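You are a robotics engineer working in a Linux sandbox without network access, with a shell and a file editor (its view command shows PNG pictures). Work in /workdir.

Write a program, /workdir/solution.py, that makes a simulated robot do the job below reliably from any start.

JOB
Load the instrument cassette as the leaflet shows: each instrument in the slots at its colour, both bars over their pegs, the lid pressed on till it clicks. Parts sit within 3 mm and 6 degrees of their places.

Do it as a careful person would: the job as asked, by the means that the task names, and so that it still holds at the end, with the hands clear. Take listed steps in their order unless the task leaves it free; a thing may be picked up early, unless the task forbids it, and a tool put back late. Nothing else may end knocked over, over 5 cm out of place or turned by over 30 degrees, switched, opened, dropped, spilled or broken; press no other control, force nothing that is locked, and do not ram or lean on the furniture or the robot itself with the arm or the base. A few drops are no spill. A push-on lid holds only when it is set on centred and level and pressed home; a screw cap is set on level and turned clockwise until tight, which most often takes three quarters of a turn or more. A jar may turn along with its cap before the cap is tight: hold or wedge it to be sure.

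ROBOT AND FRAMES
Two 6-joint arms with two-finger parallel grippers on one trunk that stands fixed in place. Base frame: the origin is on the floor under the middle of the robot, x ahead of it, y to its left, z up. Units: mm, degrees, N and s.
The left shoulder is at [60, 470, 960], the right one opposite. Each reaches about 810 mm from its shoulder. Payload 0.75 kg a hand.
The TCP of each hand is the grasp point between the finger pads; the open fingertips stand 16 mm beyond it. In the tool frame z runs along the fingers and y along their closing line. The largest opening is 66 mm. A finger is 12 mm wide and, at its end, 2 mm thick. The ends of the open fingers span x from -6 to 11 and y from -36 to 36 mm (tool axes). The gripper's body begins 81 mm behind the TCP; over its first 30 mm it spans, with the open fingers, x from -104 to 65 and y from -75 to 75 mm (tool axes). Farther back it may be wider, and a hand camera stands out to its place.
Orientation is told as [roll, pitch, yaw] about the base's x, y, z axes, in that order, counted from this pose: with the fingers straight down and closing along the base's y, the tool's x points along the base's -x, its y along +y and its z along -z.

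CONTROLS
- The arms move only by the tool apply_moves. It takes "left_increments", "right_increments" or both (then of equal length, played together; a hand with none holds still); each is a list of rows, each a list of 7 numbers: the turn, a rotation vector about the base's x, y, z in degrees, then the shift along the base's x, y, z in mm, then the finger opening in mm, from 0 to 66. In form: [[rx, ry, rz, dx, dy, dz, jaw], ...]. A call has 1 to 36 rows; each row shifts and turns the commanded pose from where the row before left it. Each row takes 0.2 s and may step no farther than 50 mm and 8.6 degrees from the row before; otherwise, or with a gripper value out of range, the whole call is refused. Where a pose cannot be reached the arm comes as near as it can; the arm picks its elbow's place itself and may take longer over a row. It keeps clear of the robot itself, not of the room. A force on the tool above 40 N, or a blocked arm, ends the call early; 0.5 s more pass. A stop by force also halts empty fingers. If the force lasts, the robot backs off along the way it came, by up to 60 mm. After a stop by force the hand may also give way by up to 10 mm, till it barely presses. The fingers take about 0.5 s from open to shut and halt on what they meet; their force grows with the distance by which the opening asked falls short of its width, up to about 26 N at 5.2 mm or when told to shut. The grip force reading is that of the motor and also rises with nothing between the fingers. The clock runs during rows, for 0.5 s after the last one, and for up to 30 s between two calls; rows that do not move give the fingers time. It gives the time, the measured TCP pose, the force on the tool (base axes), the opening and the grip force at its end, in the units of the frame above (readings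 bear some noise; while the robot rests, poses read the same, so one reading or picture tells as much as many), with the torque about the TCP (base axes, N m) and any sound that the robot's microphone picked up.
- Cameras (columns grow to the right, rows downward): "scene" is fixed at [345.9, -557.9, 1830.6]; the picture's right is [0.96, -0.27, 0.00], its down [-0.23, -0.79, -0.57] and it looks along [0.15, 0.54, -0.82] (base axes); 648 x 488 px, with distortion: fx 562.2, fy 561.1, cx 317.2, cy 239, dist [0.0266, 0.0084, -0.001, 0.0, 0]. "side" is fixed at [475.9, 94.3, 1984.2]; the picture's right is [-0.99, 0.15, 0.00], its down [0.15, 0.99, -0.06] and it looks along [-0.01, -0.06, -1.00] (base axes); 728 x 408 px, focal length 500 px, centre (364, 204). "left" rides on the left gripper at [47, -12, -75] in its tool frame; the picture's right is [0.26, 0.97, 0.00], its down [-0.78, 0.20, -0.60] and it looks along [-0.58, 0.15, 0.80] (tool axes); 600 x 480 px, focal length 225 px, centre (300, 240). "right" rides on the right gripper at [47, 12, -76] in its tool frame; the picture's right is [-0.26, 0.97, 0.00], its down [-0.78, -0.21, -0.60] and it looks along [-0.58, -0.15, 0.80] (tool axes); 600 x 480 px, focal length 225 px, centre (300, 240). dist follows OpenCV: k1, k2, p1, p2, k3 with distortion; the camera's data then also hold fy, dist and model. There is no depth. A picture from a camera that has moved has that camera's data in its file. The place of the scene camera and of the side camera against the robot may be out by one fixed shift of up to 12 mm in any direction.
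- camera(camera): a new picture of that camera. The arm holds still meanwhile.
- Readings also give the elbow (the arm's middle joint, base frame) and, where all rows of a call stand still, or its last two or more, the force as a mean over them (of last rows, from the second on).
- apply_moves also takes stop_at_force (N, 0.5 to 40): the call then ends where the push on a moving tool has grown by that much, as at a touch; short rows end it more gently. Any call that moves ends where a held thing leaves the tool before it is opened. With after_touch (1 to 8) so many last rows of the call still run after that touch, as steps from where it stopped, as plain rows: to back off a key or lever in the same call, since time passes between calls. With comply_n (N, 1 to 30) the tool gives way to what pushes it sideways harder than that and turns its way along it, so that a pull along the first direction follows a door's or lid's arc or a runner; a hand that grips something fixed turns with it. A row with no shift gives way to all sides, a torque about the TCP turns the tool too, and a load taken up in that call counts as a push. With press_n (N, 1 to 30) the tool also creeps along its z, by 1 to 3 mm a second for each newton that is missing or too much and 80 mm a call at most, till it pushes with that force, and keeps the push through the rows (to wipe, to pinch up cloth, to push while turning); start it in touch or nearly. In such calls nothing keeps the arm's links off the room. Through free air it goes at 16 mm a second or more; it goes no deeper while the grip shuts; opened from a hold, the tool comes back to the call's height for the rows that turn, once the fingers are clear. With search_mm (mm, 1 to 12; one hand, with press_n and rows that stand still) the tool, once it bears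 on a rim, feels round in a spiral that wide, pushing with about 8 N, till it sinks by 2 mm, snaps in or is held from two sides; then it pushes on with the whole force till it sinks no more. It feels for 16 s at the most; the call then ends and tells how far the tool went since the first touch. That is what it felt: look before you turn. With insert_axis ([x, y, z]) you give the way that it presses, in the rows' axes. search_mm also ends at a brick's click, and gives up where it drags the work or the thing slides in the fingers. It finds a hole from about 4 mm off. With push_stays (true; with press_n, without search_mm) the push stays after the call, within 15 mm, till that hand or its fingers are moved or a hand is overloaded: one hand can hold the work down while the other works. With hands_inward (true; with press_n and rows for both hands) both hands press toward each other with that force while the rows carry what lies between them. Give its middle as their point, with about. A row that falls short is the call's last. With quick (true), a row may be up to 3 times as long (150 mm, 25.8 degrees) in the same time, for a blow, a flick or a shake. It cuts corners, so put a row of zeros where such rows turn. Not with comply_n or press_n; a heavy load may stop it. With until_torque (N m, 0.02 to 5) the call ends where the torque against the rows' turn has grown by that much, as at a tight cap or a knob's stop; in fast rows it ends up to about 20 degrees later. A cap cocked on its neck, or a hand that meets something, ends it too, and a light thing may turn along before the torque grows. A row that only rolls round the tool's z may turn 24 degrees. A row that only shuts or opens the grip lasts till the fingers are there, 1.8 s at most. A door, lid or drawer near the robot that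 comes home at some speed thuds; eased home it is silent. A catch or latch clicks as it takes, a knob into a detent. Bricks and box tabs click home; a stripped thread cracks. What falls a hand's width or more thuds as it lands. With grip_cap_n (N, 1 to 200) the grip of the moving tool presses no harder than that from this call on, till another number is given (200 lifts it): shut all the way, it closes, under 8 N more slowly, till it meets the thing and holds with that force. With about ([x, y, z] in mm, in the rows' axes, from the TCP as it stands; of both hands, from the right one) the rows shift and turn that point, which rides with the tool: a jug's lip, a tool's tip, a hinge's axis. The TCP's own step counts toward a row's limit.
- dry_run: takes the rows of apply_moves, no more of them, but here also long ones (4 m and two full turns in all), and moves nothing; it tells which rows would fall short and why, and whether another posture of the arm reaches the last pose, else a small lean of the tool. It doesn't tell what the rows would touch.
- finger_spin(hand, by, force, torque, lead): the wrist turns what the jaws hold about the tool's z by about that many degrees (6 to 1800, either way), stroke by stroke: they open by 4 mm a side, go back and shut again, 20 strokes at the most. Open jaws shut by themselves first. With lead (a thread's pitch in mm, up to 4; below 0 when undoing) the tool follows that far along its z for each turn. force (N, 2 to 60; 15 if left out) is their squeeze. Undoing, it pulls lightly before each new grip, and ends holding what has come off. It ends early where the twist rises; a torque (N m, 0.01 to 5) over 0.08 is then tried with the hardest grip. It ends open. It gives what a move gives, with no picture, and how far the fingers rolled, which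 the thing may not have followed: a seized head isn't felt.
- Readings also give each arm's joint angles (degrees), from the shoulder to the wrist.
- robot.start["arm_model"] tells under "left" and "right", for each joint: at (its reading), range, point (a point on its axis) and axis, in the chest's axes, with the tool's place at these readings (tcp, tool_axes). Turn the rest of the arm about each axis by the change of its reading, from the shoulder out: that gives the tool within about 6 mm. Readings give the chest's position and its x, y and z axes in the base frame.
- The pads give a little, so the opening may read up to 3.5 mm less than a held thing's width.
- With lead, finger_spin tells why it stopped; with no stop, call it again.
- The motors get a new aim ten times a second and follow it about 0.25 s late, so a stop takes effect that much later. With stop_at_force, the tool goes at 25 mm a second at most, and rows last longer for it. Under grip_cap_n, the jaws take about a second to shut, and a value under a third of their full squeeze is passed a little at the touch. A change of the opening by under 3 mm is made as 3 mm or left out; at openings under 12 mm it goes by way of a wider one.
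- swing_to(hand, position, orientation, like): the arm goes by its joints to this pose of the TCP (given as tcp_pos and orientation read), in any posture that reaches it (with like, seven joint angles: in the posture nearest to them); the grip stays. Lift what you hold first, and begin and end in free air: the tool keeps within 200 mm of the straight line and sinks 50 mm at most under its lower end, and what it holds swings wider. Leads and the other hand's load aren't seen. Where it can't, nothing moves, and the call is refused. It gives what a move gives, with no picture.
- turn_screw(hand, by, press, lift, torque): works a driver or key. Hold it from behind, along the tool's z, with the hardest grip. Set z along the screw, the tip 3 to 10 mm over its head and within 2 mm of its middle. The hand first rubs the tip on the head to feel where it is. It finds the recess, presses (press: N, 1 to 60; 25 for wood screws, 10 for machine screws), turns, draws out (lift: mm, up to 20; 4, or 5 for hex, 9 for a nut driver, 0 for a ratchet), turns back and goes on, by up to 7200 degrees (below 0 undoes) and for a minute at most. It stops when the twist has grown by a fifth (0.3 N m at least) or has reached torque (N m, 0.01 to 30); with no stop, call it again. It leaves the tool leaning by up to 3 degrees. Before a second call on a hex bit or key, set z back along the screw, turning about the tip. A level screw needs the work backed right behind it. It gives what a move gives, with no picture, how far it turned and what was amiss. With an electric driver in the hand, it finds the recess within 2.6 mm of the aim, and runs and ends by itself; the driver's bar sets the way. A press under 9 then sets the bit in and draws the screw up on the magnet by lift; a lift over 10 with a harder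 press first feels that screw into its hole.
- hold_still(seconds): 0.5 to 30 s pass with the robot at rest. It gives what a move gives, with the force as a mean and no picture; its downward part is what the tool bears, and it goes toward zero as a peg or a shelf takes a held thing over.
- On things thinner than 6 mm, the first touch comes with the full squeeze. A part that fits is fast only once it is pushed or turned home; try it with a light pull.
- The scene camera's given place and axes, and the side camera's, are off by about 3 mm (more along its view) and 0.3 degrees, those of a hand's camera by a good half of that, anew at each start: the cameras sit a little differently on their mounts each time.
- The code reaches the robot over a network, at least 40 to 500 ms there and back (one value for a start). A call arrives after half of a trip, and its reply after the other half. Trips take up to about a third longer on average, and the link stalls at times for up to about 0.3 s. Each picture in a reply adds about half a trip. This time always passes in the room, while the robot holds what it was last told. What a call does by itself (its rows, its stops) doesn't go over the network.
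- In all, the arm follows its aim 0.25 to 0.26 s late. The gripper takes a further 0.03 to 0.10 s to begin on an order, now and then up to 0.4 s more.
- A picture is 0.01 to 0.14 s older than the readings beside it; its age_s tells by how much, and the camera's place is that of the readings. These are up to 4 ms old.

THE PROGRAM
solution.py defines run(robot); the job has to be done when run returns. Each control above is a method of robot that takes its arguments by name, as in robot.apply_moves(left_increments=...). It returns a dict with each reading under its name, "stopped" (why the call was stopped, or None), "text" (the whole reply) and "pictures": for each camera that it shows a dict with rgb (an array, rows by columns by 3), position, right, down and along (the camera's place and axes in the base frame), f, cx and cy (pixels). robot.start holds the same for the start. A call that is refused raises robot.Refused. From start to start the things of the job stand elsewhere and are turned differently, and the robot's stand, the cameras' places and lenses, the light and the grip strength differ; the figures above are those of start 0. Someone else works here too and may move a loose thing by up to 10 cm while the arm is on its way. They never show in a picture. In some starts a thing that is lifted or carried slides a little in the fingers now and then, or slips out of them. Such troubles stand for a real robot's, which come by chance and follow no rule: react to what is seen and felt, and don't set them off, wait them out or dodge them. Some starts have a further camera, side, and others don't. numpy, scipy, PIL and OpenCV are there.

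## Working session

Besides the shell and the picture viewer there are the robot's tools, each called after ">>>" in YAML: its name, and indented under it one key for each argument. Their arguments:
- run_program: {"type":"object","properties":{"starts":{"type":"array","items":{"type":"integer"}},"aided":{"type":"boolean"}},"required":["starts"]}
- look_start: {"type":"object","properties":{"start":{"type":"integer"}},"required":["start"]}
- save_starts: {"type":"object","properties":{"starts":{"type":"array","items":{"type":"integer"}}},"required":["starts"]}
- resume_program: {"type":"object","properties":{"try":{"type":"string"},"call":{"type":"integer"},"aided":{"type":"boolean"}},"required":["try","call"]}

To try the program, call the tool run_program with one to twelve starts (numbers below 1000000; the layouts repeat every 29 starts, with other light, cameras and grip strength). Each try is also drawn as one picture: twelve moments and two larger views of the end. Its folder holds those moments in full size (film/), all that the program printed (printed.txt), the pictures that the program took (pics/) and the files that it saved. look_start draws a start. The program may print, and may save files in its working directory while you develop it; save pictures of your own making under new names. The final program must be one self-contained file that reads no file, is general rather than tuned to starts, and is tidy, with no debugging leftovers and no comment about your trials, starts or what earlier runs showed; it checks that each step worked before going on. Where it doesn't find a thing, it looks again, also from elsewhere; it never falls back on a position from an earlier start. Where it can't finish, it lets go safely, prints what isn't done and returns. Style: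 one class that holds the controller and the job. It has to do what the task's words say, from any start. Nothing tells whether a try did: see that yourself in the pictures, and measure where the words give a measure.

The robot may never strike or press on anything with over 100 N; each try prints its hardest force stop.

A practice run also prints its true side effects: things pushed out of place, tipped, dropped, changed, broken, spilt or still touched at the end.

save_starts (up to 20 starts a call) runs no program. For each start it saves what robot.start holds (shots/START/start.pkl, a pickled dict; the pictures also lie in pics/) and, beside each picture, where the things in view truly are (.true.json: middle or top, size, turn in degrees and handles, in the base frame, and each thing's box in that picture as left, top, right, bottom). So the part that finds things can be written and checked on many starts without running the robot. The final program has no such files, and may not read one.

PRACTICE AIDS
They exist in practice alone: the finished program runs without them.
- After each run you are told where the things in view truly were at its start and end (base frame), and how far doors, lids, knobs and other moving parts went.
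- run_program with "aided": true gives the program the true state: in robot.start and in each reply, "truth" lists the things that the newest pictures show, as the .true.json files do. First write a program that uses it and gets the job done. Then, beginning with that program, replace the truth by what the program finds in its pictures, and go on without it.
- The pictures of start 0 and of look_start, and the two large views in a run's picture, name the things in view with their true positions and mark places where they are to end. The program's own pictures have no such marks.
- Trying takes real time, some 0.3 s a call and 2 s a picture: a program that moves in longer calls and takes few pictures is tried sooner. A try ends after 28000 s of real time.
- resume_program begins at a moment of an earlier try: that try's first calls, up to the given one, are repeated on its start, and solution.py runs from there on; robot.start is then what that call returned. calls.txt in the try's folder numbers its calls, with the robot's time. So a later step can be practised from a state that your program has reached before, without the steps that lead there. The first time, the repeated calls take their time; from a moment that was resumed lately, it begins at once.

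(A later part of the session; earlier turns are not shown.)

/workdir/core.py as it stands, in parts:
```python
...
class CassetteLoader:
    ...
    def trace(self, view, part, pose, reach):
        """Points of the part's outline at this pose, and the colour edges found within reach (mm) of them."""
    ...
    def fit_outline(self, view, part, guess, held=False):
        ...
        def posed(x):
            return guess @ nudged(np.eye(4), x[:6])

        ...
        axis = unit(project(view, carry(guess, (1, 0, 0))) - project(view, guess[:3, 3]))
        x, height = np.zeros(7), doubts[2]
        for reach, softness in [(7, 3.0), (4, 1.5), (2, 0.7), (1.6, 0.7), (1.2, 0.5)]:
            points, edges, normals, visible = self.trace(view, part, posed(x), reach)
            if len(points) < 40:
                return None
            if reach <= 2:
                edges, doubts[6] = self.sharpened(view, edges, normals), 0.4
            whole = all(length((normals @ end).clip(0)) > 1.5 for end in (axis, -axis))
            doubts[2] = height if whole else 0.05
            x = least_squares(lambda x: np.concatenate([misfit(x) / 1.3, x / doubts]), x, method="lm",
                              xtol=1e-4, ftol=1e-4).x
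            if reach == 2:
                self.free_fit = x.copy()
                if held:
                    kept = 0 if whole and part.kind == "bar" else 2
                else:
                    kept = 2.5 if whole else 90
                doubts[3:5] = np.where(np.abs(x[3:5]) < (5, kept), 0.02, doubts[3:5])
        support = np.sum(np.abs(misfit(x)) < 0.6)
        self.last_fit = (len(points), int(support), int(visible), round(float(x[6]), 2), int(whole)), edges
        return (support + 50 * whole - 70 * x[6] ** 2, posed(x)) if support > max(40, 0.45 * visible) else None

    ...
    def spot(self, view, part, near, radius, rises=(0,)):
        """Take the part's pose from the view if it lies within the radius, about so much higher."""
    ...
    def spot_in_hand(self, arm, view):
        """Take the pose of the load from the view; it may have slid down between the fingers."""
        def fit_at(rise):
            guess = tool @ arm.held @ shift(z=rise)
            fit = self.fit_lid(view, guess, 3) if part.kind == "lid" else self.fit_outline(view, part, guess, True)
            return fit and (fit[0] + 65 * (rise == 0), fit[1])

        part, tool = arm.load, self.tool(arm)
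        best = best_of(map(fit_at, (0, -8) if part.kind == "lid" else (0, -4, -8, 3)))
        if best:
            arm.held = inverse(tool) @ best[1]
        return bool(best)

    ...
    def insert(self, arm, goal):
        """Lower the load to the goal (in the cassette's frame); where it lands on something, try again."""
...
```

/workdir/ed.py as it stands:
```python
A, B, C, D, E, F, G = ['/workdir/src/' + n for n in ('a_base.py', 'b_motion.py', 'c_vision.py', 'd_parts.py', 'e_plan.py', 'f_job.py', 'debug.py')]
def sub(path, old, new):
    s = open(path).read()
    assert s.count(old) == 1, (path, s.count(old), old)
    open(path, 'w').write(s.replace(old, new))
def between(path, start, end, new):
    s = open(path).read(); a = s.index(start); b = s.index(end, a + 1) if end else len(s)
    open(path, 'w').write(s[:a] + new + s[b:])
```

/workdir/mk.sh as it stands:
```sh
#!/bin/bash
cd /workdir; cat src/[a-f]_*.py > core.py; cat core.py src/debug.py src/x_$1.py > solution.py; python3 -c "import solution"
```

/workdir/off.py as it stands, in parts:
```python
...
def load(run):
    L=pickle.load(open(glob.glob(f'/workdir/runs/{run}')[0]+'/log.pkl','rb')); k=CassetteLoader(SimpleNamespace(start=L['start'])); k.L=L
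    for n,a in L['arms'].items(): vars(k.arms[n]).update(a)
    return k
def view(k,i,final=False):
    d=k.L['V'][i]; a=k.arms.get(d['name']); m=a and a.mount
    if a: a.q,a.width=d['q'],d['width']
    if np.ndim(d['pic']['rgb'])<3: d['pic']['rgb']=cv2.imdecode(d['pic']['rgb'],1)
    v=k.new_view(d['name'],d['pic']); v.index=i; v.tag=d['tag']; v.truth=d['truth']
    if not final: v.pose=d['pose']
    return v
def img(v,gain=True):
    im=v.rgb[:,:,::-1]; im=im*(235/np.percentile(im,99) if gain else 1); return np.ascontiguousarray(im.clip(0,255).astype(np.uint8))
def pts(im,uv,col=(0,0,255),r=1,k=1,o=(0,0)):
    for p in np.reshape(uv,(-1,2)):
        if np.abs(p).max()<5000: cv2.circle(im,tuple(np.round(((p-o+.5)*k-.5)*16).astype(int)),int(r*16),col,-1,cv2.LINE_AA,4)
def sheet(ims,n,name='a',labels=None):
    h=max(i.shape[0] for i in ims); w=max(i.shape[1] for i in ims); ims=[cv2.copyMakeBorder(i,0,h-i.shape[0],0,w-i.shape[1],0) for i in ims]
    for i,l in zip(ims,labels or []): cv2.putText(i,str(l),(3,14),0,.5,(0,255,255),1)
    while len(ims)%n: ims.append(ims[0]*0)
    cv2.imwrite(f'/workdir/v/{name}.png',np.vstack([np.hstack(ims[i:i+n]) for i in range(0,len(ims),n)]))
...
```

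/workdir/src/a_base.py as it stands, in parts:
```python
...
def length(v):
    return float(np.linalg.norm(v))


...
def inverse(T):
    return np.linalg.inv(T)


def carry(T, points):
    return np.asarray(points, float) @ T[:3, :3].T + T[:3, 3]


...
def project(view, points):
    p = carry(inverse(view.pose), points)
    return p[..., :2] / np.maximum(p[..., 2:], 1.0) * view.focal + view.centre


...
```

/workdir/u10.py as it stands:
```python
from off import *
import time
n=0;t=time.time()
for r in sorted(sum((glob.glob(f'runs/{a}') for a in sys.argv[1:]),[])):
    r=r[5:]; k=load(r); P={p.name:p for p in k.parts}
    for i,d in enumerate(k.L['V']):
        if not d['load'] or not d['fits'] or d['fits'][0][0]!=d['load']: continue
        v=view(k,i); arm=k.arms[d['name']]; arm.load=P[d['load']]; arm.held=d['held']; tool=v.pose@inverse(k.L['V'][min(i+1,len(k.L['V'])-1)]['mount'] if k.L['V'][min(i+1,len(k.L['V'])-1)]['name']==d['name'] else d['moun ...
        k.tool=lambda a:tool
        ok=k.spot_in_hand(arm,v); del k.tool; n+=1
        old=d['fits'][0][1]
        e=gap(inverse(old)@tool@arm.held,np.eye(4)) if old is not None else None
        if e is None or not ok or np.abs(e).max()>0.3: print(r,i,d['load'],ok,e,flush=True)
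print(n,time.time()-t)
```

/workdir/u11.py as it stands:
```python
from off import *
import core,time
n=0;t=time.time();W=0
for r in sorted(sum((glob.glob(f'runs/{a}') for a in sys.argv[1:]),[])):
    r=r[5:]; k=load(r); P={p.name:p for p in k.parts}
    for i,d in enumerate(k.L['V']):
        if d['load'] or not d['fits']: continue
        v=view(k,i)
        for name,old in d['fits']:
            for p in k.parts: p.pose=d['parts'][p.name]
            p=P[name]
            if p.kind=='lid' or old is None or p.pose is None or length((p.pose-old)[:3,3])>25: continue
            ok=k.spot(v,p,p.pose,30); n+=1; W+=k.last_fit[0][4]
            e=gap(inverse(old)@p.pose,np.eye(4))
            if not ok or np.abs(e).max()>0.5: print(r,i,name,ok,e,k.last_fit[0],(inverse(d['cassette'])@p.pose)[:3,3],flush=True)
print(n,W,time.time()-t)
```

View /workdir/v/a.png

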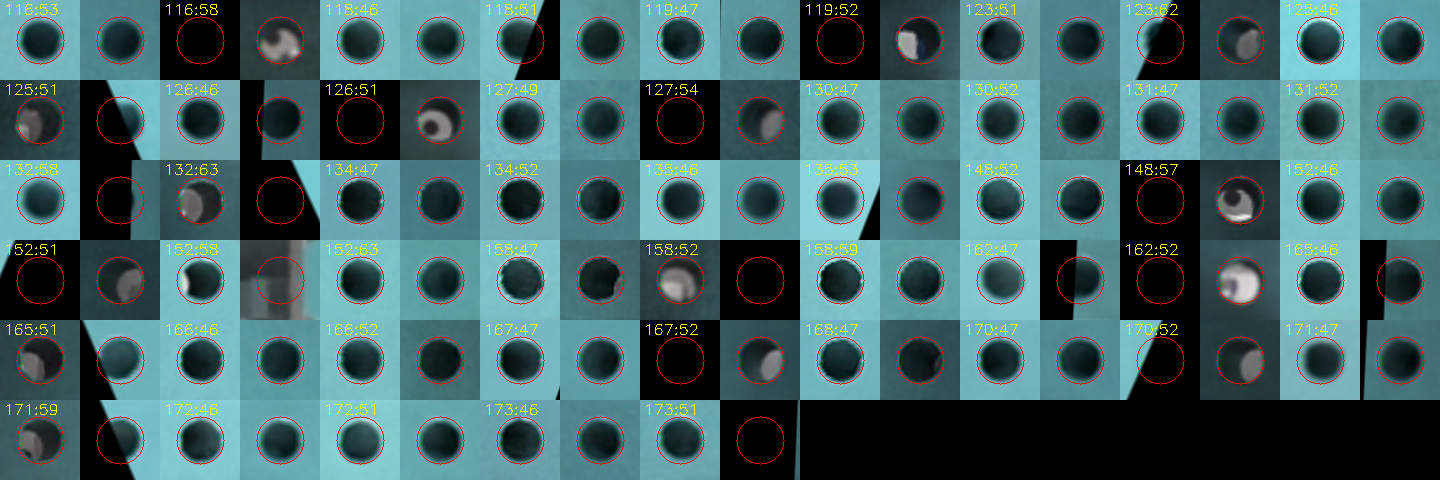

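```bash
cd /workdir && python3 - <<'E'
from ed import *
sub(D,"all(length((normals @ end).clip(0)) > 1.5 for end in (axis, -axis))","all(length(normals[end * points[:, 0] > 0] @ axis) > 1.4 for end in (1, -1))")
E
./mk.sh job; python3 u12.py '029*' '024*'; python3 u10.py '029*' '024*' 2>&1 | grep -v bar| cut -c1-200 | head -30; sed -i 's/max()>0.5: print/max()>1.2: print/' u11.py; python3 u11.py '029*' '024*' 2>&1 | cut -c1-200 | head -50
```

```text
024_start127 49 [ 0.75 -0.66 -3.13 -0.   -3.78 -0.33] (280, 265, 303, 0.05, 1)
024_start135 48 [ 0.11 -0.36 -1.99 -0.   -3.33  0.66] (282, 281, 301, 0.01, 1)
029_start148 57 [ 1.52  0.24  0.    0.   -3.6   0.45] (189, 155, 192, 1.0, 0)
029_start148 58 [-0.34 -0.03  0.    0.   -2.05  0.12] (188, 168, 191, 1.05, 0)
029_start148 59 [-0.31 -0.6   0.    0.   -2.39 -0.11] (187, 167, 190, 0.85, 0)
029_start148 60 [-0.72  0.17  0.    0.   -0.   -0.03] (192, 167, 195, 0.8, 0)
029_start152 58 [-0.71  0.17 -7.65 -0.   -5.24  0.31] (263, 251, 300, -0.46, 1)
029_start152 59 [ 0.58 -0.34 -3.98 -0.    0.34  0.05] (263, 241, 299, -0.89, 1)
029_start162 52 [ 0.52 -1.12  0.    0.   -0.   -0.88] (164, 148, 166, 0.63, 0)
029_start162 53 [-0.55 -0.01  0.    0.   -0.   -0.06] (165, 150, 168, 0.75, 0)
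029_start171 49 [-0.71 -0.12 -1.82 -0.   -4.53  0.36] (283, 271, 300, -0.02, 1)
029_start171 59 [-0.07  0.23  2.58  0.    0.3  -1.01] (269, 251, 270, 0.06, 1)
029_start172 51 [  0.6    0.19 -10.85  -0.    -0.04  -0.54] (287, 280, 296, -0.16, 1)
029_start172 52 [  0.27  -1.5  -10.21  -0.     1.66   0.53] (293, 288, 298, -0.1, 1)
029_start172 53 [ 0.29 -0.18 -3.64 -0.   -0.57 -1.36] (251, 228, 291, -1.0, 1)
029_start173 51 [ 2.31 -0.42  0.01  0.    0.   -0.14] (251, 222, 260, 0.99, 0)
029_start173 52 [-0.76  0.04  0.01  0.    0.   -0.01] (248, 215, 263, 0.97, 0)
132 [ 0.12  0.07 -0.54  0.   -0.11  0.06  0.07  0.67]
[[-0.71 -0.39 -1.9  -0.   -1.82 -0.61 -0.36  0.  ]
 [-0.29 -0.06 -0.77 -0.   -0.08 -0.15 -0.07  0.  ]
 [ 0.11  0.04 -0.05  0.    0.   -0.03  0.04  1.  ]
 [ 0.39  0.19  0.    0.    0.17  0.12  0.16  1.  ]
 [ 1.17  0.61  0.94  0.    1.11  1.16  0.68  1.  ]]
024_start116 47 yellow instrument True [ 0.41  0.14  0.91  0.    0.   -0.01]
024_start118 20 red instrument True [ 0.53  0.07  0.46  0.   -0.    0.03]
024_start119 26 blue instrument True [-0.39  0.1   0.54  0.    0.   -0.02]
024_start119 32 orange instrument True [-0.4   0.11  0.57  0.    0.   -0.04]
024_start119 37 purple instrument True [-0.18 -0.03 -0.32  0.   -0.   -0.02]
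024_start125 16 green instrument True [ 0.12  0.04  0.3   0.   -0.    0.01]
024_start125 36 purple instrument True [ 0.19  0.06  0.4   0.   -0.   -0.  ]
024_start127 30 orange instrument True [ 0.24  0.07  0.51 -0.   -0.    0.02]
024_start130 31 orange instrument True [0.14 0.05 0.31 0.   0.   0.  ]
024_start131 21 red instrument True [ 0.68 -0.13 -0.9   0.    0.   -0.05]
024_start131 31 orange instrument True [ 0.84 -0.17 -1.16  0.   -0.   -0.03]
024_start131 36 purple instrument True [ 0.53 -0.11 -0.68  0.    0.    0.  ]
024_start134 26 blue instrument True [-0.22  0.03  0.35  0.   -0.    0.06]
024_start135 31 orange instrument True [-0.27 -0.05 -0.51  0.   -0.   -0.01]
029_start148 41 purple instrument True [ 0.26  0.07  0.4  -0.    0.    0.01]
029_start148 47 yellow instrument True [ 0.41  0.12  0.74 -0.    0.    0.01]
029_start172 30 orange instrument True [0.14 0.05 0.3  0.   0.   0.  ]
029_start172 40 yellow instrument True [-0.36 -0.15 -1.07  0.   -0.   -0.  ]
487 75.0591561794281
024_start118 48 first bar True [-1.61  0.23 -1.19  0.   -2.4  -0.9 ] (340, 242, 340, -0.37, 1) [33.89  0.39 22.91]
024_start118 53 second bar True [-1.32  0.17 -1.12 -0.   -1.99 -0.78] (340, 240, 340, -0.19, 1) [-33.77   0.19  22.79]
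024_start123 56 second bar True [ 1.3   0.7  -2.38  0.   -0.   -0.01] (281, 266, 309, -0.85, 0) [147.02  -8.49   7.62]
024_start123 59 second bar True [ 1.33  0.74 -2.53  0.   -0.   -0.  ] (277, 271, 310, -0.78, 0) [148.05  -9.75   7.47]
024_start125 48 first bar True [ 1.34 -0.13 -0.34  0.    1.97  0.83] (329, 216, 340, -1.62, 1) [33.96 -1.5  25.09]
024_start125 53 second bar True [ 0.28 -0.14 -2.21 -0.    0.    0.  ] (307, 301, 307, 0.14, 1) [-33.76   0.42  22.72]
024_start127 46 first bar True [-7.69 -3.75 19.71  0.   -0.   -0.01] (279, 274, 340, -0.62, 1) [141.11 199.01  29.44]
024_start127 51 first bar True [-1.31  0.17 -1.15 -0.   -1.98 -0.82] (340, 204, 340, -0.45, 1) [33.74 -0.21 23.07]
024_start132 35 orange instrument True [-0.68  0.21  1.25  0.   -0.    0.01] (300, 267, 300, 0.26, 1) [ -2.05 219.04  11.62]
024_start132 40 orange instrument True [-0.53  0.18  1.29 -0.   -0.   -0.01] (300, 289, 300, 0.37, 1) [ -4.12 219.53  11.81]
029_start148 43 purple instrument True [ 0.11 -0.04 -1.31 -0.    0.    0.  ] (274, 215, 300, -0.01, 1) [  0.36 -37.54  12.48]
029_start152 60 second bar True [-0.99  0.13 -0.61  0.03 -1.36 -0.53] (339, 325, 340, 0.02, 1) [-39.35 -12.01  30.75]
029_start158 38 purple instrument True [ 0.06 -0.03 -1.39 -0.    0.   -0.02] (279, 248, 300, -0.04, 1) [  0.06 -37.07  12.52]
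029_start158 56 second bar True [ 0.82 -0.64 -6.94 -0.    0.    0.  ] (324, 301, 325, 0.23, 1) [-34.04  -0.25  22.36]
029_start162 49 first bar True [-1.55  0.25 -1.18  0.   -2.38 -0.91] (340, 255, 340, -0.25, 1) [34.22  0.05 22.62]
029_start166 49 first bar True [-0.9   0.19 -0.9   0.   -1.46 -0.54] (340, 235, 340, -0.25, 1) [34.1  -0.3  22.71]
029_start168 38 purple instrument True [-0.1   0.1   1.49 -0.   -0.    0.03] (291, 220, 300, -0.25, 1) [ -0.19 -36.92  13.82]
029_start168 44 green instrument True [ 0.94  0.01 -1.47  0.    0.    0.01] (287, 248, 300, -0.23, 1) [-0.45 12.28 13.41]
029_start168 44 blue instrument True [ 0.73  0.43 -1.35  0.   -0.   -0.01] (285, 253, 287, -0.19, 0) [ 0.71 62.8  12.76]
029_start168 53 second bar True [ 0.04  3.1  -5.9   0.06 -3.93 -2.13] (316, 292, 340, 0.1, 1) [190.28  -4.7   -7.7 ]
029_start168 54 second bar True [-0.39  1.52 -3.57 -0.03 -2.78 -1.26] (272, 252, 288, 0.25, 1) [189.58  -4.58  -7.65]
029_start168 55 second bar True [ 1.17  2.61 -6.44  0.03 -3.34 -1.41] (304, 280, 340, 0.38, 1) [191.38  -6.92 -11.14]
029_start168 56 second bar True [ 0.02  2.13 -4.02  0.05 -3.01 -1.64] (308, 285, 340, 0.12, 1) [191.05  -5.07  -8.73]
029_start168 58 second bar True [ 2.27  3.46 -7.95 -0.   -3.58 -1.65] (322, 283, 340, 0.38, 1) [192.2   -7.49 -12.22]
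029_start168 59 second bar True [ 0.37  2.38 -4.69  0.05 -3.07 -1.62] (314, 283, 340, 0.19, 1) [191.71  -6.4  -10.26]
029_start168 60 second bar True [-0.26  1.62 -3.19  0.04 -2.73 -1.45] (309, 284, 340, 0.14, 1) [190.24  -4.85  -7.82]
029_start171 53 first bar True [-1.63  0.25 -1.3   0.01 -2.49 -0.93] (340, 223, 340, -0.51, 1) [34.16 -0.43 23.2 ]
029_start172 32 orange instrument True [-0.02  0.2   1.25  0.    0.   -0.  ] (283, 266, 300, 0.04, 1) [  0.19 -61.85  12.84]
805 775 149.0444633960724
```

```bash
cd /workdir && cat > /tmp/q.py <<'E'
import sys; sys.path.insert(0,'/workdir')
from off import *
ims=[]
for r,i in [('024_start125',48),('024_start127',51),('029_start171',53),('024_start127',46)]:
    k=load(r); P={p.name:p for p in k.parts}; d=k.L['V'][i]; v=view(k,i); p=P[d['fits'][0][0]]
    for q in k.parts: q.pose=d['parts'][q.name]
    print((inverse(d['cassette'])@p.pose)[:3,3])
    k.spot(v,p,p.pose,30,(0,-11,13,26) if i==46 else (0,)); ed=k.last_fit[1]; print((inverse(d['cassette'])@p.pose)[:3,3],k.last_fit[0])
    ed=k.trace(v,p,p.pose,1.2)[1]
    o=np.maximum(ed.min(0).astype(int)-20,0); e=ed.max(0).astype(int)+20; z=3
    im=cv2.resize(img(v)[o[1]:e[1],o[0]:e[0]],None,fx=z,fy=z,interpolation=cv2.INTER_CUBIC); pts(im,ed,k=z,o=o)
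    cv2.polylines(im,[cv2.convexHull((((project(v,carry(p.pose,p.hull))-o+.5)*z-.5)*16).astype(np.int32))],True,(0,255,255),1,cv2.LINE_AA,4); ims.append(im)
sheet(ims,4)
E
python3 /tmp/q.py
```

```text
[34.05  0.3  25.92]
[33.96 -1.5  25.09] (329, 216, 340, -1.62, 1)
[32.63  1.57 24.97]
[33.74 -0.21 23.07] (340, 204, 340, -0.45, 1)
[34.29  0.47 27.27]
[34.16 -0.43 23.2 ] (340, 223, 340, -0.51, 1)
[143.63 193.76  29.79]
[144.68 191.31   9.84] (252, 233, 340, -1.16, 1)
```

View /workdir/v/a.png

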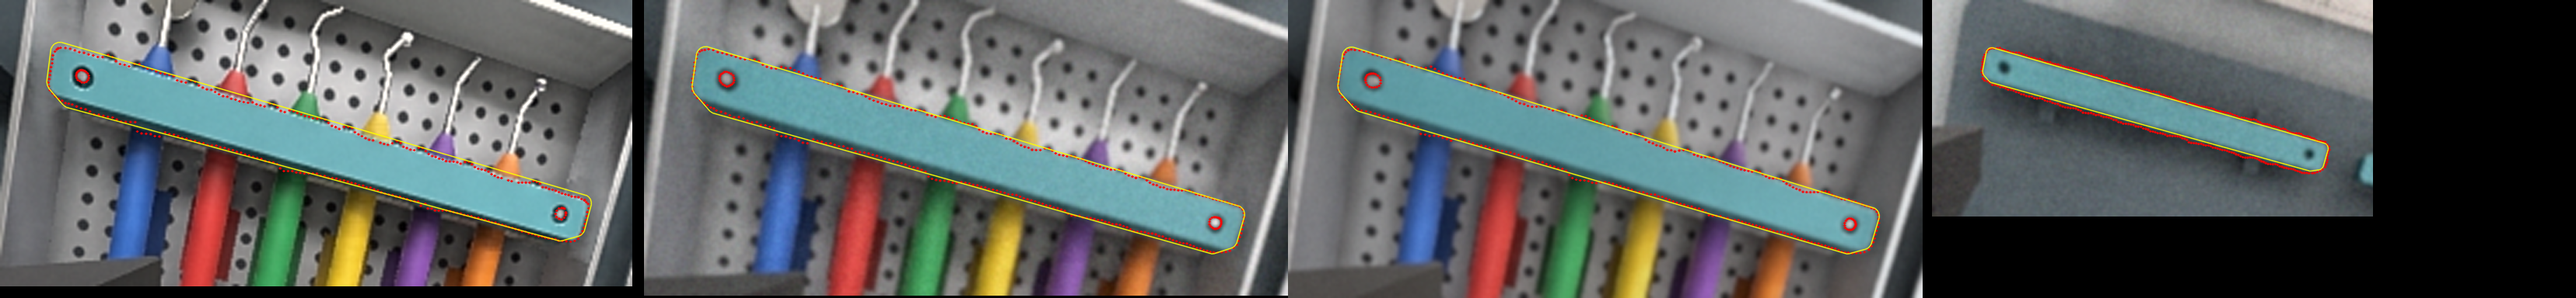

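```bash
cd /workdir && python3 - <<'E'
from ed import *
sub(D,"        return (support + 50 * whole - 70 * x[6] ** 2, posed(x)) if","        score = support - visible - 70 * x[6] ** 2 if held else support + 50 * whole\n        return (score, posed(x)) if")
sub(D,"65 * (rise == 0)","35 * (rise == 0)")
sub(D,"(0, -4, -8, 3)","(0, -3.5, -7, -10.5, 3)")
E
./mk.sh job; python3 u12.py '029*' '024*'; sed -i 's/max()>0.3: print/max()>1.2: print/' u10.py; python3 u10.py '029*' '024*' 2>&1 | grep -v bar| cut -c1-200 | head -30
```

```text
024_start127 49 [ 0.75 -0.66 -3.12 -0.   -3.77 -0.33] (280, 265, 303, 0.05, 1)
024_start135 48 [ 0.11 -0.36 -1.99 -0.   -3.33  0.66] (282, 281, 301, 0.01, 1)
029_start148 57 [ 1.01  0.63  3.    0.   -3.91  0.51] (184, 153, 186, 0.6, 0)
029_start148 58 [-0.7   0.35  3.    0.   -2.33  0.14] (183, 166, 184, 0.64, 0)
029_start148 59 [-0.73 -0.22  3.    0.   -2.22 -0.14] (184, 168, 185, 0.42, 0)
029_start148 60 [-1.06  0.54  3.    0.   -0.   -0.01] (186, 166, 189, 0.37, 0)
029_start152 58 [  1.22  -0.2  -11.41   0.    -6.29   0.42] (293, 291, 301, 0.11, 1)
029_start152 59 [  4.36  -1.   -10.89   0.    -0.5    0.13] (298, 298, 300, 0.1, 1)
029_start162 52 [ 0.52 -1.12  0.    0.   -0.   -0.88] (164, 148, 166, 0.63, 0)
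029_start162 53 [-0.64  0.4   3.    0.   -0.   -0.06] (161, 147, 162, 0.24, 0)
029_start171 49 [-0.71 -0.12 -1.82 -0.   -4.53  0.36] (283, 271, 300, -0.02, 1)
029_start171 59 [-0.07  0.23  2.58  0.    0.3  -1.01] (269, 251, 270, 0.06, 1)
029_start172 51 [  0.6    0.19 -10.88  -0.    -0.04  -0.54] (287, 280, 296, -0.16, 1)
029_start172 52 [  0.26  -1.5  -10.24  -0.     1.66   0.53] (293, 288, 298, -0.1, 1)
029_start172 53 [ -5.11  -0.91 -10.74  -0.    -0.08  -1.42] (288, 284, 294, -0.01, 1)
029_start173 51 [-0.69  0.02  3.    0.    0.   -0.15] (242, 225, 241, 0.34, 0)
029_start173 52 [-3.77  0.47  3.    0.    0.   -0.02] (239, 219, 241, 0.33, 0)
132 [ 0.06  0.07 -0.52  0.   -0.12  0.06  0.06  0.67]
[[-0.73 -0.4  -1.9  -0.   -1.9  -0.61 -0.28  0.  ]
 [-0.3  -0.06 -0.77 -0.   -0.09 -0.16 -0.06  0.  ]
 [ 0.1   0.05 -0.05  0.    0.   -0.03  0.04  1.  ]
 [ 0.39  0.23  0.    0.    0.16  0.14  0.16  1.  ]
 [ 1.17  0.65  2.77  0.    1.11  1.16  0.44  1.  ]]
487 86.65470957756042
```

>>> run_program:
  starts: [197,174,184,190,198,182,183,185,186,176,193,188]

```text
start 197: the program ran to its end; ended at 786 s after 378 calls; force stops 0; side effects: none; picture: runs/030_start197/film.png
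truly, at the start (base frame, mm): blue mirror middle [560.0, 302.0, 925.0], turned -89.0 degrees; red explorer middle [544.0, 395.0, 925.0], turned -89.0 degrees; green scaler middle [546.0, 240.0, 925.0], turned -89.0 degrees; yellow excavator middle [545.0, 364.0, 925.0], turned -89.0 degrees; purple plugger middle [546.0, 271.0, 925.0], turned -89.0 degrees; orange burnisher middle [545.0, 333.0, 925.0], turned -89.0 degrees; retaining bar middle [690.0, 308.0, 921.0], turned -89.0 degrees; retaining bar middle [692.0, 108.0, 921.0], turned -89.0 degrees; cassette lid middle [525.0, -142.0, 920.0], turned 177.0 degrees; instrument cassette middle [547.0, 114.0, 927.0], turned -89.0 degrees; instrument board middle [587.0, 102.0, 914.0], turned -89.0 degrees
truly, at the end (base frame, mm): blue mirror middle [557.0, 175.0, 926.0], turned -89.0 degrees; red explorer middle [544.0, 150.0, 926.0], turned -89.0 degrees; green scaler middle [543.0, 125.0, 926.0], turned -89.0 degrees; yellow excavator middle [543.0, 100.0, 926.0], turned -89.0 degrees; purple plugger middle [544.0, 75.0, 926.0], turned -89.0 degrees; orange burnisher middle [546.0, 50.0, 926.0], turned -89.0 degrees; retaining bar middle [578.0, 113.0, 936.0], turned -89.0 degrees; retaining bar middle [510.0, 112.0, 936.0], turned -89.0 degrees; cassette lid middle [544.0, 112.0, 953.0], turned -89.0 degrees; instrument cassette middle [544.0, 112.0, 927.0], turned -89.0 degrees
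ok sec 0.2 -0.9 c227 p10
ok lid 0.4 -0.2 c307 p10
The cassette is loaded and closed.

start 174: the program ran to its end; ended at 794 s after 369 calls; force stops 0; side effects: none; picture: runs/030_start174/film.png
truly, at the start (base frame, mm): blue mirror middle [486.0, 236.0, 925.0], turned -86.0 degrees; red explorer middle [465.0, 327.0, 925.0], turned -86.0 degrees; green scaler middle [475.0, 173.0, 925.0], turned -86.0 degrees; yellow excavator middle [467.0, 297.0, 925.0], turned -86.0 degrees; purple plugger middle [473.0, 204.0, 925.0], turned -86.0 degrees; orange burnisher middle [469.0, 266.0, 925.0], turned -86.0 degrees; retaining bar middle [616.0, 249.0, 921.0], turned -86.0 degrees; retaining bar middle [629.0, 49.0, 921.0], turned -86.0 degrees; cassette lid middle [471.0, -205.0, 920.0], turned -83.0 degrees
truly, at the end (base frame, mm): blue mirror middle [493.0, 110.0, 926.0], turned -86.0 degrees; red explorer middle [480.0, 84.0, 926.0], turned -86.0 degrees; green scaler middle [481.0, 59.0, 926.0], turned -86.0 degrees; yellow excavator middle [483.0, 34.0, 926.0], turned -86.0 degrees; purple plugger middle [484.0, 9.0, 926.0], turned -86.0 degrees; orange burnisher middle [489.0, -16.0, 926.0], turned -86.0 degrees; retaining bar middle [518.0, 49.0, 936.0], turned -86.0 degrees; retaining bar middle [449.0, 45.0, 936.0], turned -87.0 degrees; cassette lid middle [483.0, 46.0, 953.0], turned -86.0 degrees; rumpled scrub top middle [709.0, 532.0, 944.0], its own corners (two of the hem, then the upper outer ends) [[724.0, 439.0, 903.0], [690.0, 541.0, 902.0], [843.0, 460.0, 912.0], [654.0, 459.0, 901.0]], the middle of its top edge [734.0, 645.0, 905.0], 12% lying open
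ok fir 1.1 0.4 c197 p6
   !! 292 stopped in row 7 (right hand): the held thing left the tool; the commanded pose is now the measured one | ['stopped in row 7 (right hand): the held thing left the tool; the commanded pose is now the measured one']
lid: the right arm was stopped: stopped in row 7 (right hand): the held thing left the tool; the commanded pose is now the measured one
ok lid 0.3 -0.3 c278 p13
The cassette is loaded and closed.

start 184: the program ran to its end; ended at 683 s after 325 calls; force stops 0; side effects: none; picture: runs/030_start184/film.png
truly, at the start (base frame, mm): blue mirror middle [497.0, 228.0, 925.0], turned -93.0 degrees; red explorer middle [488.0, 321.0, 925.0], turned -93.0 degrees; green scaler middle [479.0, 167.0, 925.0], turned -93.0 degrees; yellow excavator middle [486.0, 290.0, 925.0], turned -93.0 degrees; purple plugger middle [481.0, 198.0, 925.0], turned -93.0 degrees; orange burnisher middle [485.0, 259.0, 925.0], turned -93.0 degrees; retaining bar middle [628.0, 224.0, 921.0], turned -93.0 degrees; retaining bar middle [616.0, 24.0, 921.0], turned -93.0 degrees; cassette lid middle [478.0, -182.0, 922.0], turned -93.0 degrees; instrument cassette middle [471.0, 40.0, 927.0], turned -93.0 degrees; instrument board middle [511.0, 26.0, 914.0], turned -93.0 degrees
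truly, at the end (base frame, mm): blue mirror middle [488.0, 102.0, 926.0], turned -93.0 degrees; red explorer middle [472.0, 78.0, 926.0], turned -93.0 degrees; green scaler middle [472.0, 53.0, 926.0], turned -93.0 degrees; yellow excavator middle [471.0, 28.0, 926.0], turned -93.0 degrees; purple plugger middle [468.0, 3.0, 926.0], turned -93.0 degrees; orange burnisher middle [467.0, -22.0, 926.0], turned -94.0 degrees; retaining bar middle [505.0, 38.0, 936.0], turned -94.0 degrees; retaining bar middle [437.0, 42.0, 936.0], turned -94.0 degrees; cassette lid middle [471.0, 40.0, 953.0], turned -93.0 degrees; folded scrub top middle [733.0, -467.0, 929.0], turned -92.0 degrees; folded scrub top middle [738.0, -463.0, 909.0], turned -95.0 degrees
ok fir 0.3 -1.0 c187 p6
ok sec 0.5 -0.7 c225 p6
The cassette is loaded and closed.

start 190: the program ran to its end; ended at 712 s after 362 calls; force stops 0; side effects: none; picture: runs/030_start190/film.png
truly, at the start (base frame, mm): blue mirror middle [499.0, 185.0, 925.0], turned -96.0 degrees; red explorer middle [495.0, 279.0, 925.0], turned -96.0 degrees; green scaler middle [477.0, 125.0, 925.0], turned -96.0 degrees; yellow excavator middle [491.0, 249.0, 925.0], turned -96.0 degrees; purple plugger middle [481.0, 156.0, 925.0], turned -96.0 degrees; orange burnisher middle [488.0, 218.0, 925.0], turned -96.0 degrees; retaining bar middle [629.0, 175.0, 921.0], turned -96.0 degrees; retaining bar middle [606.0, -24.0, 921.0], turned -96.0 degrees; cassette lid middle [458.0, -222.0, 922.0], turned -96.0 degrees; instrument cassette middle [463.0, 0.0, 927.0], turned -96.0 degrees; instrument board middle [501.0, -17.0, 914.0], turned -96.0 degrees
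truly, at the end (base frame, mm): blue mirror middle [486.0, 61.0, 926.0], turned -97.0 degrees; red explorer middle [469.0, 37.0, 926.0], turned -97.0 degrees; green scaler middle [464.0, 12.0, 926.0], turned -96.0 degrees; yellow excavator middle [462.0, -12.0, 926.0], turned -96.0 degrees; purple plugger middle [459.0, -37.0, 926.0], turned -97.0 degrees; orange burnisher middle [458.0, -62.0, 926.0], turned -97.0 degrees; retaining bar middle [498.0, -3.0, 936.0], turned -96.0 degrees; retaining bar middle [431.0, 4.0, 936.0], turned -96.0 degrees; cassette lid middle [464.0, 0.0, 953.0], turned -97.0 degrees; folded scrub top middle [697.0, -521.0, 929.0], turned -95.0 degrees; folded scrub top middle [703.0, -517.0, 909.0], turned -98.0 degrees
ok fir 0.7 -1.0 c214 p6
ok sec 0.2 -1.3 c260 p7
The cassette is loaded and closed.

start 198: the program ran to its end; ended at 645 s after 361 calls; force stops 0; side effects: none; picture: runs/030_start198/film.png
truly, at the start (base frame, mm): blue mirror middle [525.0, 211.0, 925.0], turned -95.0 degrees; red explorer middle [518.0, 305.0, 925.0], turned -95.0 degrees; green scaler middle [506.0, 151.0, 925.0], turned -95.0 degrees; yellow excavator middle [516.0, 274.0, 925.0], turned -95.0 degrees; purple plugger middle [508.0, 182.0, 925.0], turned -95.0 degrees; orange burnisher middle [513.0, 243.0, 925.0], turned -95.0 degrees; retaining bar middle [656.0, 205.0, 921.0], turned -95.0 degrees; retaining bar middle [639.0, 6.0, 921.0], turned -95.0 degrees; cassette lid middle [497.0, -197.0, 922.0], turned -95.0 degrees; instrument cassette middle [495.0, 24.0, 927.0], turned -95.0 degrees; instrument board middle [534.0, 9.0, 914.0], turned -95.0 degrees
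truly, at the end (base frame, mm): blue mirror middle [515.0, 86.0, 926.0], turned -95.0 degrees; red explorer middle [498.0, 62.0, 926.0], turned -95.0 degrees; green scaler middle [495.0, 37.0, 926.0], turned -95.0 degrees; yellow excavator middle [494.0, 12.0, 926.0], turned -95.0 degrees; purple plugger middle [491.0, -12.0, 926.0], turned -95.0 degrees; orange burnisher middle [490.0, -38.0, 926.0], turned -94.0 degrees; retaining bar middle [529.0, 21.0, 936.0], turned -95.0 degrees; retaining bar middle [462.0, 27.0, 936.0], turned -95.0 degrees; cassette lid middle [495.0, 24.0, 953.0], turned -94.0 degrees
ok fir 0.7 -0.7 c194 p8
The cassette is loaded and closed.

start 182: the program ran to its end; ended at 606 s after 320 calls; force stops 0; side effects: none; picture: runs/030_start182/film.png
truly, at the start (base frame, mm): blue mirror middle [464.0, 300.0, 925.0], turned -75.0 degrees; red explorer middle [426.0, 387.0, 925.0], turned -75.0 degrees; green scaler middle [466.0, 237.0, 925.0], turned -75.0 degrees; yellow excavator middle [434.0, 357.0, 925.0], turned -75.0 degrees; purple plugger middle [458.0, 267.0, 925.0], turned -75.0 degrees; orange burnisher middle [442.0, 327.0, 925.0], turned -75.0 degrees; retaining bar middle [589.0, 338.0, 921.0], turned -75.0 degrees; retaining bar middle [640.0, 144.0, 921.0], turned -75.0 degrees; cassette lid middle [574.0, -94.0, 922.0], turned -75.0 degrees; instrument cassette middle [498.0, 114.0, 927.0], turned -75.0 degrees; instrument board middle [540.0, 113.0, 914.0], turned -75.0 degrees
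truly, at the end (base frame, mm): blue mirror middle [496.0, 178.0, 926.0], turned -75.0 degrees; red explorer middle [489.0, 151.0, 926.0], turned -75.0 degrees; green scaler middle [494.0, 126.0, 926.0], turned -75.0 degrees; yellow excavator middle [503.0, 103.0, 926.0], turned -76.0 degrees; purple plugger middle [507.0, 78.0, 926.0], turned -75.0 degrees; orange burnisher middle [514.0, 54.0, 926.0], turned -75.0 degrees; retaining bar middle [531.0, 123.0, 936.0], turned -75.0 degrees; retaining bar middle [465.0, 105.0, 936.0], turned -75.0 degrees; cassette lid middle [498.0, 114.0, 953.0], turned -75.0 degrees; rumpled scrub top middle [627.0, 634.0, 944.0], its own corners (two of the hem, then the upper outer ends) [[659.0, 545.0, 903.0], [606.0, 640.0, 902.0], [772.0, 589.0, 912.0], [587.0, 552.0, 901.0]], the middle of its top edge [630.0, 749.0, 905.0], 12% lying open; instrument cassette middle [498.0, 114.0, 927.0], turned -75.0 degrees; instrument board middle [540.0, 113.0, 914.0], turned -75.0 degrees
ok lid 0.2 0.4 c250 p10
The cassette is loaded and closed.

start 183: the program ran to its end; ended at 575 s after 300 calls; force stops 0; side effects: none; picture: runs/030_start183/film.png
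truly, at the start (base frame, mm): blue mirror middle [467.0, 216.0, 925.0], turned -97.0 degrees; red explorer middle [463.0, 310.0, 925.0], turned -97.0 degrees; green scaler middle [445.0, 156.0, 925.0], turned -97.0 degrees; yellow excavator middle [459.0, 279.0, 925.0], turned -97.0 degrees; purple plugger middle [449.0, 187.0, 925.0], turned -97.0 degrees; orange burnisher middle [456.0, 249.0, 925.0], turned -97.0 degrees; retaining bar middle [597.0, 206.0, 921.0], turned -97.0 degrees; retaining bar middle [574.0, 7.0, 921.0], turned -97.0 degrees; cassette lid middle [426.0, -191.0, 922.0], turned -97.0 degrees; instrument cassette middle [431.0, 30.0, 927.0], turned -97.0 degrees; instrument board middle [469.0, 14.0, 914.0], turned -97.0 degrees; folded scrub top middle [665.0, -490.0, 929.0], turned -95.0 degrees; folded scrub top middle [671.0, -486.0, 909.0], turned -98.0 degrees
truly, at the end (base frame, mm): blue mirror middle [451.0, 92.0, 926.0], turned -97.0 degrees; red explorer middle [435.0, 68.0, 926.0], turned -97.0 degrees; green scaler middle [432.0, 43.0, 926.0], turned -96.0 degrees; yellow excavator middle [428.0, 19.0, 926.0], turned -97.0 degrees; purple plugger middle [426.0, -6.0, 926.0], turned -97.0 degrees; orange burnisher middle [424.0, -32.0, 926.0], turned -96.0 degrees; retaining bar middle [464.0, 27.0, 936.0], turned -97.0 degrees; retaining bar middle [397.0, 35.0, 936.0], turned -97.0 degrees; cassette lid middle [431.0, 31.0, 953.0], turned -96.0 degrees; folded scrub top middle [665.0, -490.0, 929.0], turned -95.0 degrees; folded scrub top middle [671.0, -486.0, 909.0], turned -98.0 degrees; rumpled scrub top middle [740.0, 468.0, 944.0], its own corners (two of the hem, then the upper outer ends) [[737.0, 374.0, 903.0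], [722.0, 481.0, 902.0], [859.0, 373.0, 912.0], [673.0, 406.0, 901.0]], the middle of its top edge [785.0, 574.0, 905.0], 12% lying open
ok lid 0.4 0.5 c253 p7
The cassette is loaded and closed.

start 185: the program ran to its end; ended at 700 s after 318 calls; force stops 0; side effects: none; picture: runs/030_start185/film.png
truly, at the start (base frame, mm): blue mirror middle [501.0, 320.0, 925.0], turned -83.0 degrees; red explorer middle [476.0, 411.0, 925.0], turned -83.0 degrees; green scaler middle [493.0, 257.0, 925.0], turned -83.0 degrees; yellow excavator middle [479.0, 380.0, 925.0], turned -83.0 degrees; purple plugger middle [490.0, 288.0, 925.0], turned -83.0 degrees; orange burnisher middle [483.0, 349.0, 925.0], turned -83.0 degrees; retaining bar middle [630.0, 339.0, 921.0], turned -83.0 degrees; retaining bar middle [653.0, 140.0, 921.0], turned -83.0 degrees; cassette lid middle [553.0, -86.0, 922.0], turned -83.0 degrees; instrument cassette middle [508.0, 131.0, 927.0], turned -83.0 degrees; instrument board middle [549.0, 124.0, 914.0], turned -83.0 degrees
truly, at the end (base frame, mm): blue mirror middle [515.0, 195.0, 926.0], turned -83.0 degrees; red explorer middle [504.0, 168.0, 926.0], turned -84.0 degrees; green scaler middle [506.0, 144.0, 926.0], turned -83.0 degrees; yellow excavator middle [510.0, 119.0, 926.0], turned -83.0 degrees; purple plugger middle [512.0, 94.0, 926.0], turned -84.0 degrees; orange burnisher middle [515.0, 68.0, 926.0], turned -83.0 degrees; retaining bar middle [541.0, 134.0, 936.0], turned -83.0 degrees; retaining bar middle [474.0, 127.0, 936.0], turned -83.0 degrees; cassette lid middle [508.0, 131.0, 953.0], turned -83.0 degrees; instrument cassette middle [508.0, 131.0, 927.0], turned -83.0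 degrees; instrument board middle [549.0, 124.0, 914.0], turned -83.0 degrees; rumpled scrub top middle [710.0, 627.0, 944.0], its own corners (two of the hem, then the upper outer ends) [[729.0, 535.0, 903.0], [690.0, 635.0, 902.0], [847.0, 562.0, 912.0], [659.0, 552.0, 901.0]], the middle of its top edge [730.0, 740.0, 905.0], 12% lying open
ok lid 0.3 -0.1 c248 p10
The cassette is loaded and closed.

start 186: the program ran to its end; ended at 531 s after 301 calls; force stops 0; side effects: none; picture: runs/030_start186/film.png
truly, at the start (base frame, mm): blue mirror middle [466.0, 233.0, 925.0], turned -93.0 degrees; red explorer middle [457.0, 327.0, 925.0], turned -93.0 degrees; green scaler middle [448.0, 172.0, 925.0], turned -93.0 degrees; yellow excavator middle [455.0, 296.0, 925.0], turned -93.0 degrees; purple plugger middle [449.0, 203.0, 925.0], turned -93.0 degrees; orange burnisher middle [453.0, 265.0, 925.0], turned -93.0 degrees; retaining bar middle [596.0, 230.0, 921.0], turned -93.0 degrees; retaining bar middle [585.0, 30.0, 921.0], turned -93.0 degrees; cassette lid middle [447.0, -176.0, 922.0], turned -93.0 degrees; instrument cassette middle [440.0, 46.0, 927.0], turned -93.0 degrees; instrument board middle [479.0, 31.0, 914.0], turned -93.0 degrees
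truly, at the end (base frame, mm): blue mirror middle [457.0, 107.0, 926.0], turned -93.0 degrees; red explorer middle [442.0, 83.0, 926.0], turned -93.0 degrees; green scaler middle [440.0, 58.0, 926.0], turned -93.0 degrees; yellow excavator middle [437.0, 33.0, 926.0], turned -93.0 degrees; purple plugger middle [437.0, 8.0, 926.0], turned -93.0 degrees; orange burnisher middle [436.0, -17.0, 926.0], turned -94.0 degrees; retaining bar middle [474.0, 43.0, 936.0], turned -93.0 degrees; retaining bar middle [406.0, 47.0, 936.0], turned -93.0 degrees; cassette lid middle [440.0, 45.0, 953.0], turned -93.0 degrees; folded scrub top middle [703.0, -461.0, 929.0], turned -92.0 degrees; folded scrub top middle [708.0, -457.0, 909.0], turned -95.0 degrees; rumpled scrub top middle [725.0, 499.0, 944.0], its own corners (two of the hem, then the upper outer ends) [[727.0, 405.0, 903.0], [706.0, 511.0, 902.0], [849.0, 412.0, 912.0], [661.0, 434.0, 901.0]], the middle of its top edge [763.0, 608.0, 905.0], 12% lying open; instrument cassette middle [440.0, 45.0, 927.0], turned -93.0 degrees
The cassette is loaded and closed.

start 176: the program ran to its end; ended at 568 s after 300 calls; force stops 0; side effects: none; picture: runs/030_start176/film.png
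truly, at the start (base frame, mm): blue mirror middle [445.0, 231.0, 925.0], turned -93.0 degrees; red explorer middle [435.0, 324.0, 925.0], turned -93.0 degrees; green scaler middle [428.0, 169.0, 925.0], turned -93.0 degrees; yellow excavator middle [433.0, 293.0, 925.0], turned -93.0 degrees; purple plugger middle [429.0, 200.0, 925.0], turned -93.0 degrees; orange burnisher middle [432.0, 262.0, 925.0], turned -93.0 degrees; retaining bar middle [576.0, 229.0, 921.0], turned -93.0 degrees; retaining bar middle [566.0, 29.0, 921.0], turned -93.0 degrees; cassette lid middle [431.0, -179.0, 922.0], turned -93.0 degrees; instrument cassette middle [422.0, 43.0, 927.0], turned -93.0 degrees; instrument board middle [461.0, 29.0, 914.0], turned -93.0 degrees; folded scrub top middle [690.0, -460.0, 929.0], turned -91.0 degrees
truly, at the end (base frame, mm): blue mirror middle [439.0, 104.0, 926.0], turned -93.0 degrees; red explorer middle [423.0, 80.0, 926.0], turned -93.0 degrees; green scaler middle [423.0, 55.0, 926.0], turned -93.0 degrees; yellow excavator middle [419.0, 31.0, 926.0], turned -93.0 degrees; purple plugger middle [420.0, 6.0, 926.0], turned -93.0 degrees; orange burnisher middle [418.0, -20.0, 926.0], turned -93.0 degrees; retaining bar middle [455.0, 41.0, 936.0], turned -93.0 degrees; retaining bar middle [387.0, 45.0, 936.0], turned -93.0 degrees; cassette lid middle [422.0, 43.0, 953.0], turned -93.0 degrees; folded scrub top middle [690.0, -460.0, 929.0], turned -91.0 degrees; folded scrub top middle [696.0, -456.0, 909.0], turned -94.0 degrees; rumpled scrub top middle [701.0, 500.0, 944.0], its own corners (two of the hem, then the upper outer ends) [[705.0, 406.0, 903.0], [682.0, 512.0, 902.0], [826.0, 414.0, 912.0], [638.0, 434.0, 901.0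]], the middle of its top edge [738.0, 609.0, 905.0], 12% lying open; instrument cassette middle [422.0, 43.0, 927.0], turned -93.0 degrees
The cassette is loaded and closed.

start 193: the program ran to its end; ended at 515 s after 284 calls; force stops 1, the hardest at 46 N; side effects: cassette base is still touched; picture: runs/030_start193/film.png
truly, at the start (base frame, mm): blue mirror middle [440.0, 215.0, 925.0], turned -94.0 degrees; red explorer middle [432.0, 309.0, 925.0], turned -94.0 degrees; green scaler middle [420.0, 155.0, 925.0], turned -94.0 degrees; yellow excavator middle [430.0, 278.0, 925.0], turned -94.0 degrees; purple plugger middle [423.0, 186.0, 925.0], turned -94.0 degrees; orange burnisher middle [427.0, 247.0, 925.0], turned -94.0 degrees; retaining bar middle [570.0, 210.0, 921.0], turned -94.0 degrees; retaining bar middle [555.0, 10.0, 921.0], turned -94.0 degrees; cassette lid middle [414.0, -194.0, 922.0], turned -94.0 degrees; instrument cassette middle [411.0, 28.0, 927.0], turned -94.0 degrees; instrument board middle [450.0, 13.0, 914.0], turned -94.0 degrees
truly, at the end (base frame, mm): blue mirror middle [456.0, 90.0, 926.0], turned -99.0 degrees; red explorer middle [437.0, 67.0, 926.0], turned -99.0 degrees; green scaler middle [433.0, 43.0, 926.0], turned -99.0 degrees; yellow excavator middle [430.0, 18.0, 926.0], turned -99.0 degrees; purple plugger middle [425.0, -7.0, 926.0], turned -99.0 degrees; orange burnisher middle [421.0, -31.0, 926.0], turned -99.0 degrees; retaining bar middle [465.0, 26.0, 936.0], turned -99.0 degrees; retaining bar middle [553.0, 27.0, 921.0], turned -95.0 degrees; cassette lid middle [414.0, -193.0, 922.0], turned -94.0 degrees; instrument board middle [449.0, 14.0,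 914.0], turned -94.0 degrees; instrument cassette middle [432.0, 30.0, 927.0], turned -99.0 degrees; leaflet middle [759.0, 23.0, 1033.0], turned -85.0 degrees; folded scrub top middle [665.0, -482.0, 929.0], turned -93.0 degrees; folded scrub top middle [671.0, -478.0, 909.0], turned -96.0 degrees
second bar: the cassette's floor can't be seen
second bar: a pose is out of the left arm's reach
second bar: a pose is out of the left arm's reach
second bar: a pose is out of the left arm's reach
second bar: a pose is out of the left arm's reach
second bar: a pose is out of the left arm's reach
second bar: a pose is out of the left arm's reach
   !! 274 stopped in row 1 (left hand): the force on the tool passed its limit at 46 N (the readings are from after the stop); the commanded pose is now the measured one | ['stops so far: 1, the hardest at 46 N', 'stopped in row 1 (left hand): the force on the tool passed its limit at 46 N (the readings are from after the stop); the commanded pose is now the measured one']
second bar: the left arm was stopped: stopped in row 1 (left hand): the force on the tool passed its limit at 46 N (the readings are from after the stop); the commanded pose is now the measured one
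second bar: a pose is out of the left arm's reach
second bar: a pose is out of the left arm's reach
FAILED sec 171.1 7.7 c216 p9
giving up on the second bar
a pose is out of the left arm's reach
a pose is out of the left arm's reach
a pose is out of the left arm's reach
Not in place: second bar, lid

start 188: the program ran to its end; ended at 770 s after 421 calls; force stops 0; side effects: none; picture: runs/030_start188/film.png
truly, at the start (base frame, mm): blue mirror middle [452.0, 301.0, 925.0], turned -80.0 degrees; red explorer middle [422.0, 391.0, 925.0], turned -80.0 degrees; green scaler middle [448.0, 238.0, 925.0], turned -80.0 degrees; yellow excavator middle [427.0, 360.0, 925.0], turned -80.0 degrees; purple plugger middle [443.0, 268.0, 925.0], turned -80.0 degrees; orange burnisher middle [432.0, 330.0, 925.0], turned -80.0 degrees; retaining bar middle [580.0, 327.0, 921.0], turned -80.0 degrees; retaining bar middle [613.0, 130.0, 921.0], turned -80.0 degrees; cassette lid middle [471.0, -137.0, 920.0], turned 2.0 degrees; instrument cassette middle [469.0, 113.0, 927.0], turned -80.0 degrees; instrument board middle [510.0, 108.0, 914.0], turned -80.0 degrees
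truly, at the end (base frame, mm): blue mirror middle [472.0, 178.0, 926.0], turned -81.0 degrees; red explorer middle [463.0, 150.0, 926.0], turned -81.0 degrees; green scaler middle [467.0, 126.0, 926.0], turned -81.0 degrees; yellow excavator middle [469.0, 101.0, 926.0], turned -81.0 degrees; purple plugger middle [474.0, 76.0, 926.0], turned -81.0 degrees; orange burnisher middle [478.0, 52.0, 926.0], turned -81.0 degrees; retaining bar middle [502.0, 119.0, 936.0], turned -80.0 degrees; retaining bar middle [434.0, 108.0, 936.0], turned -81.0 degrees; cassette lid middle [468.0, 113.0, 953.0], turned 99.0 degrees; instrument cassette middle [468.0, 113.0, 927.0], turned -81.0 degrees; rumpled scrub top middle [645.0, 619.0, 944.0], its own corners (two of the hem, then the upper outer ends) [[668.0, 528.0, 903.0], [624.0, 626.0, 902.0], [785.0, 561.0, 912.0], [597.0, 541.0, 901.0]], the middle of its top edge [658.0, 733.0, 905.0], 12% lying open; instrument board middle [510.0, 108.0, 914.0], turned -80.0 degrees
ok sec 0.2 -0.4 c249 p11
ok lid 0.3 0.7 c339 p10
The cassette is loaded and closed.
```

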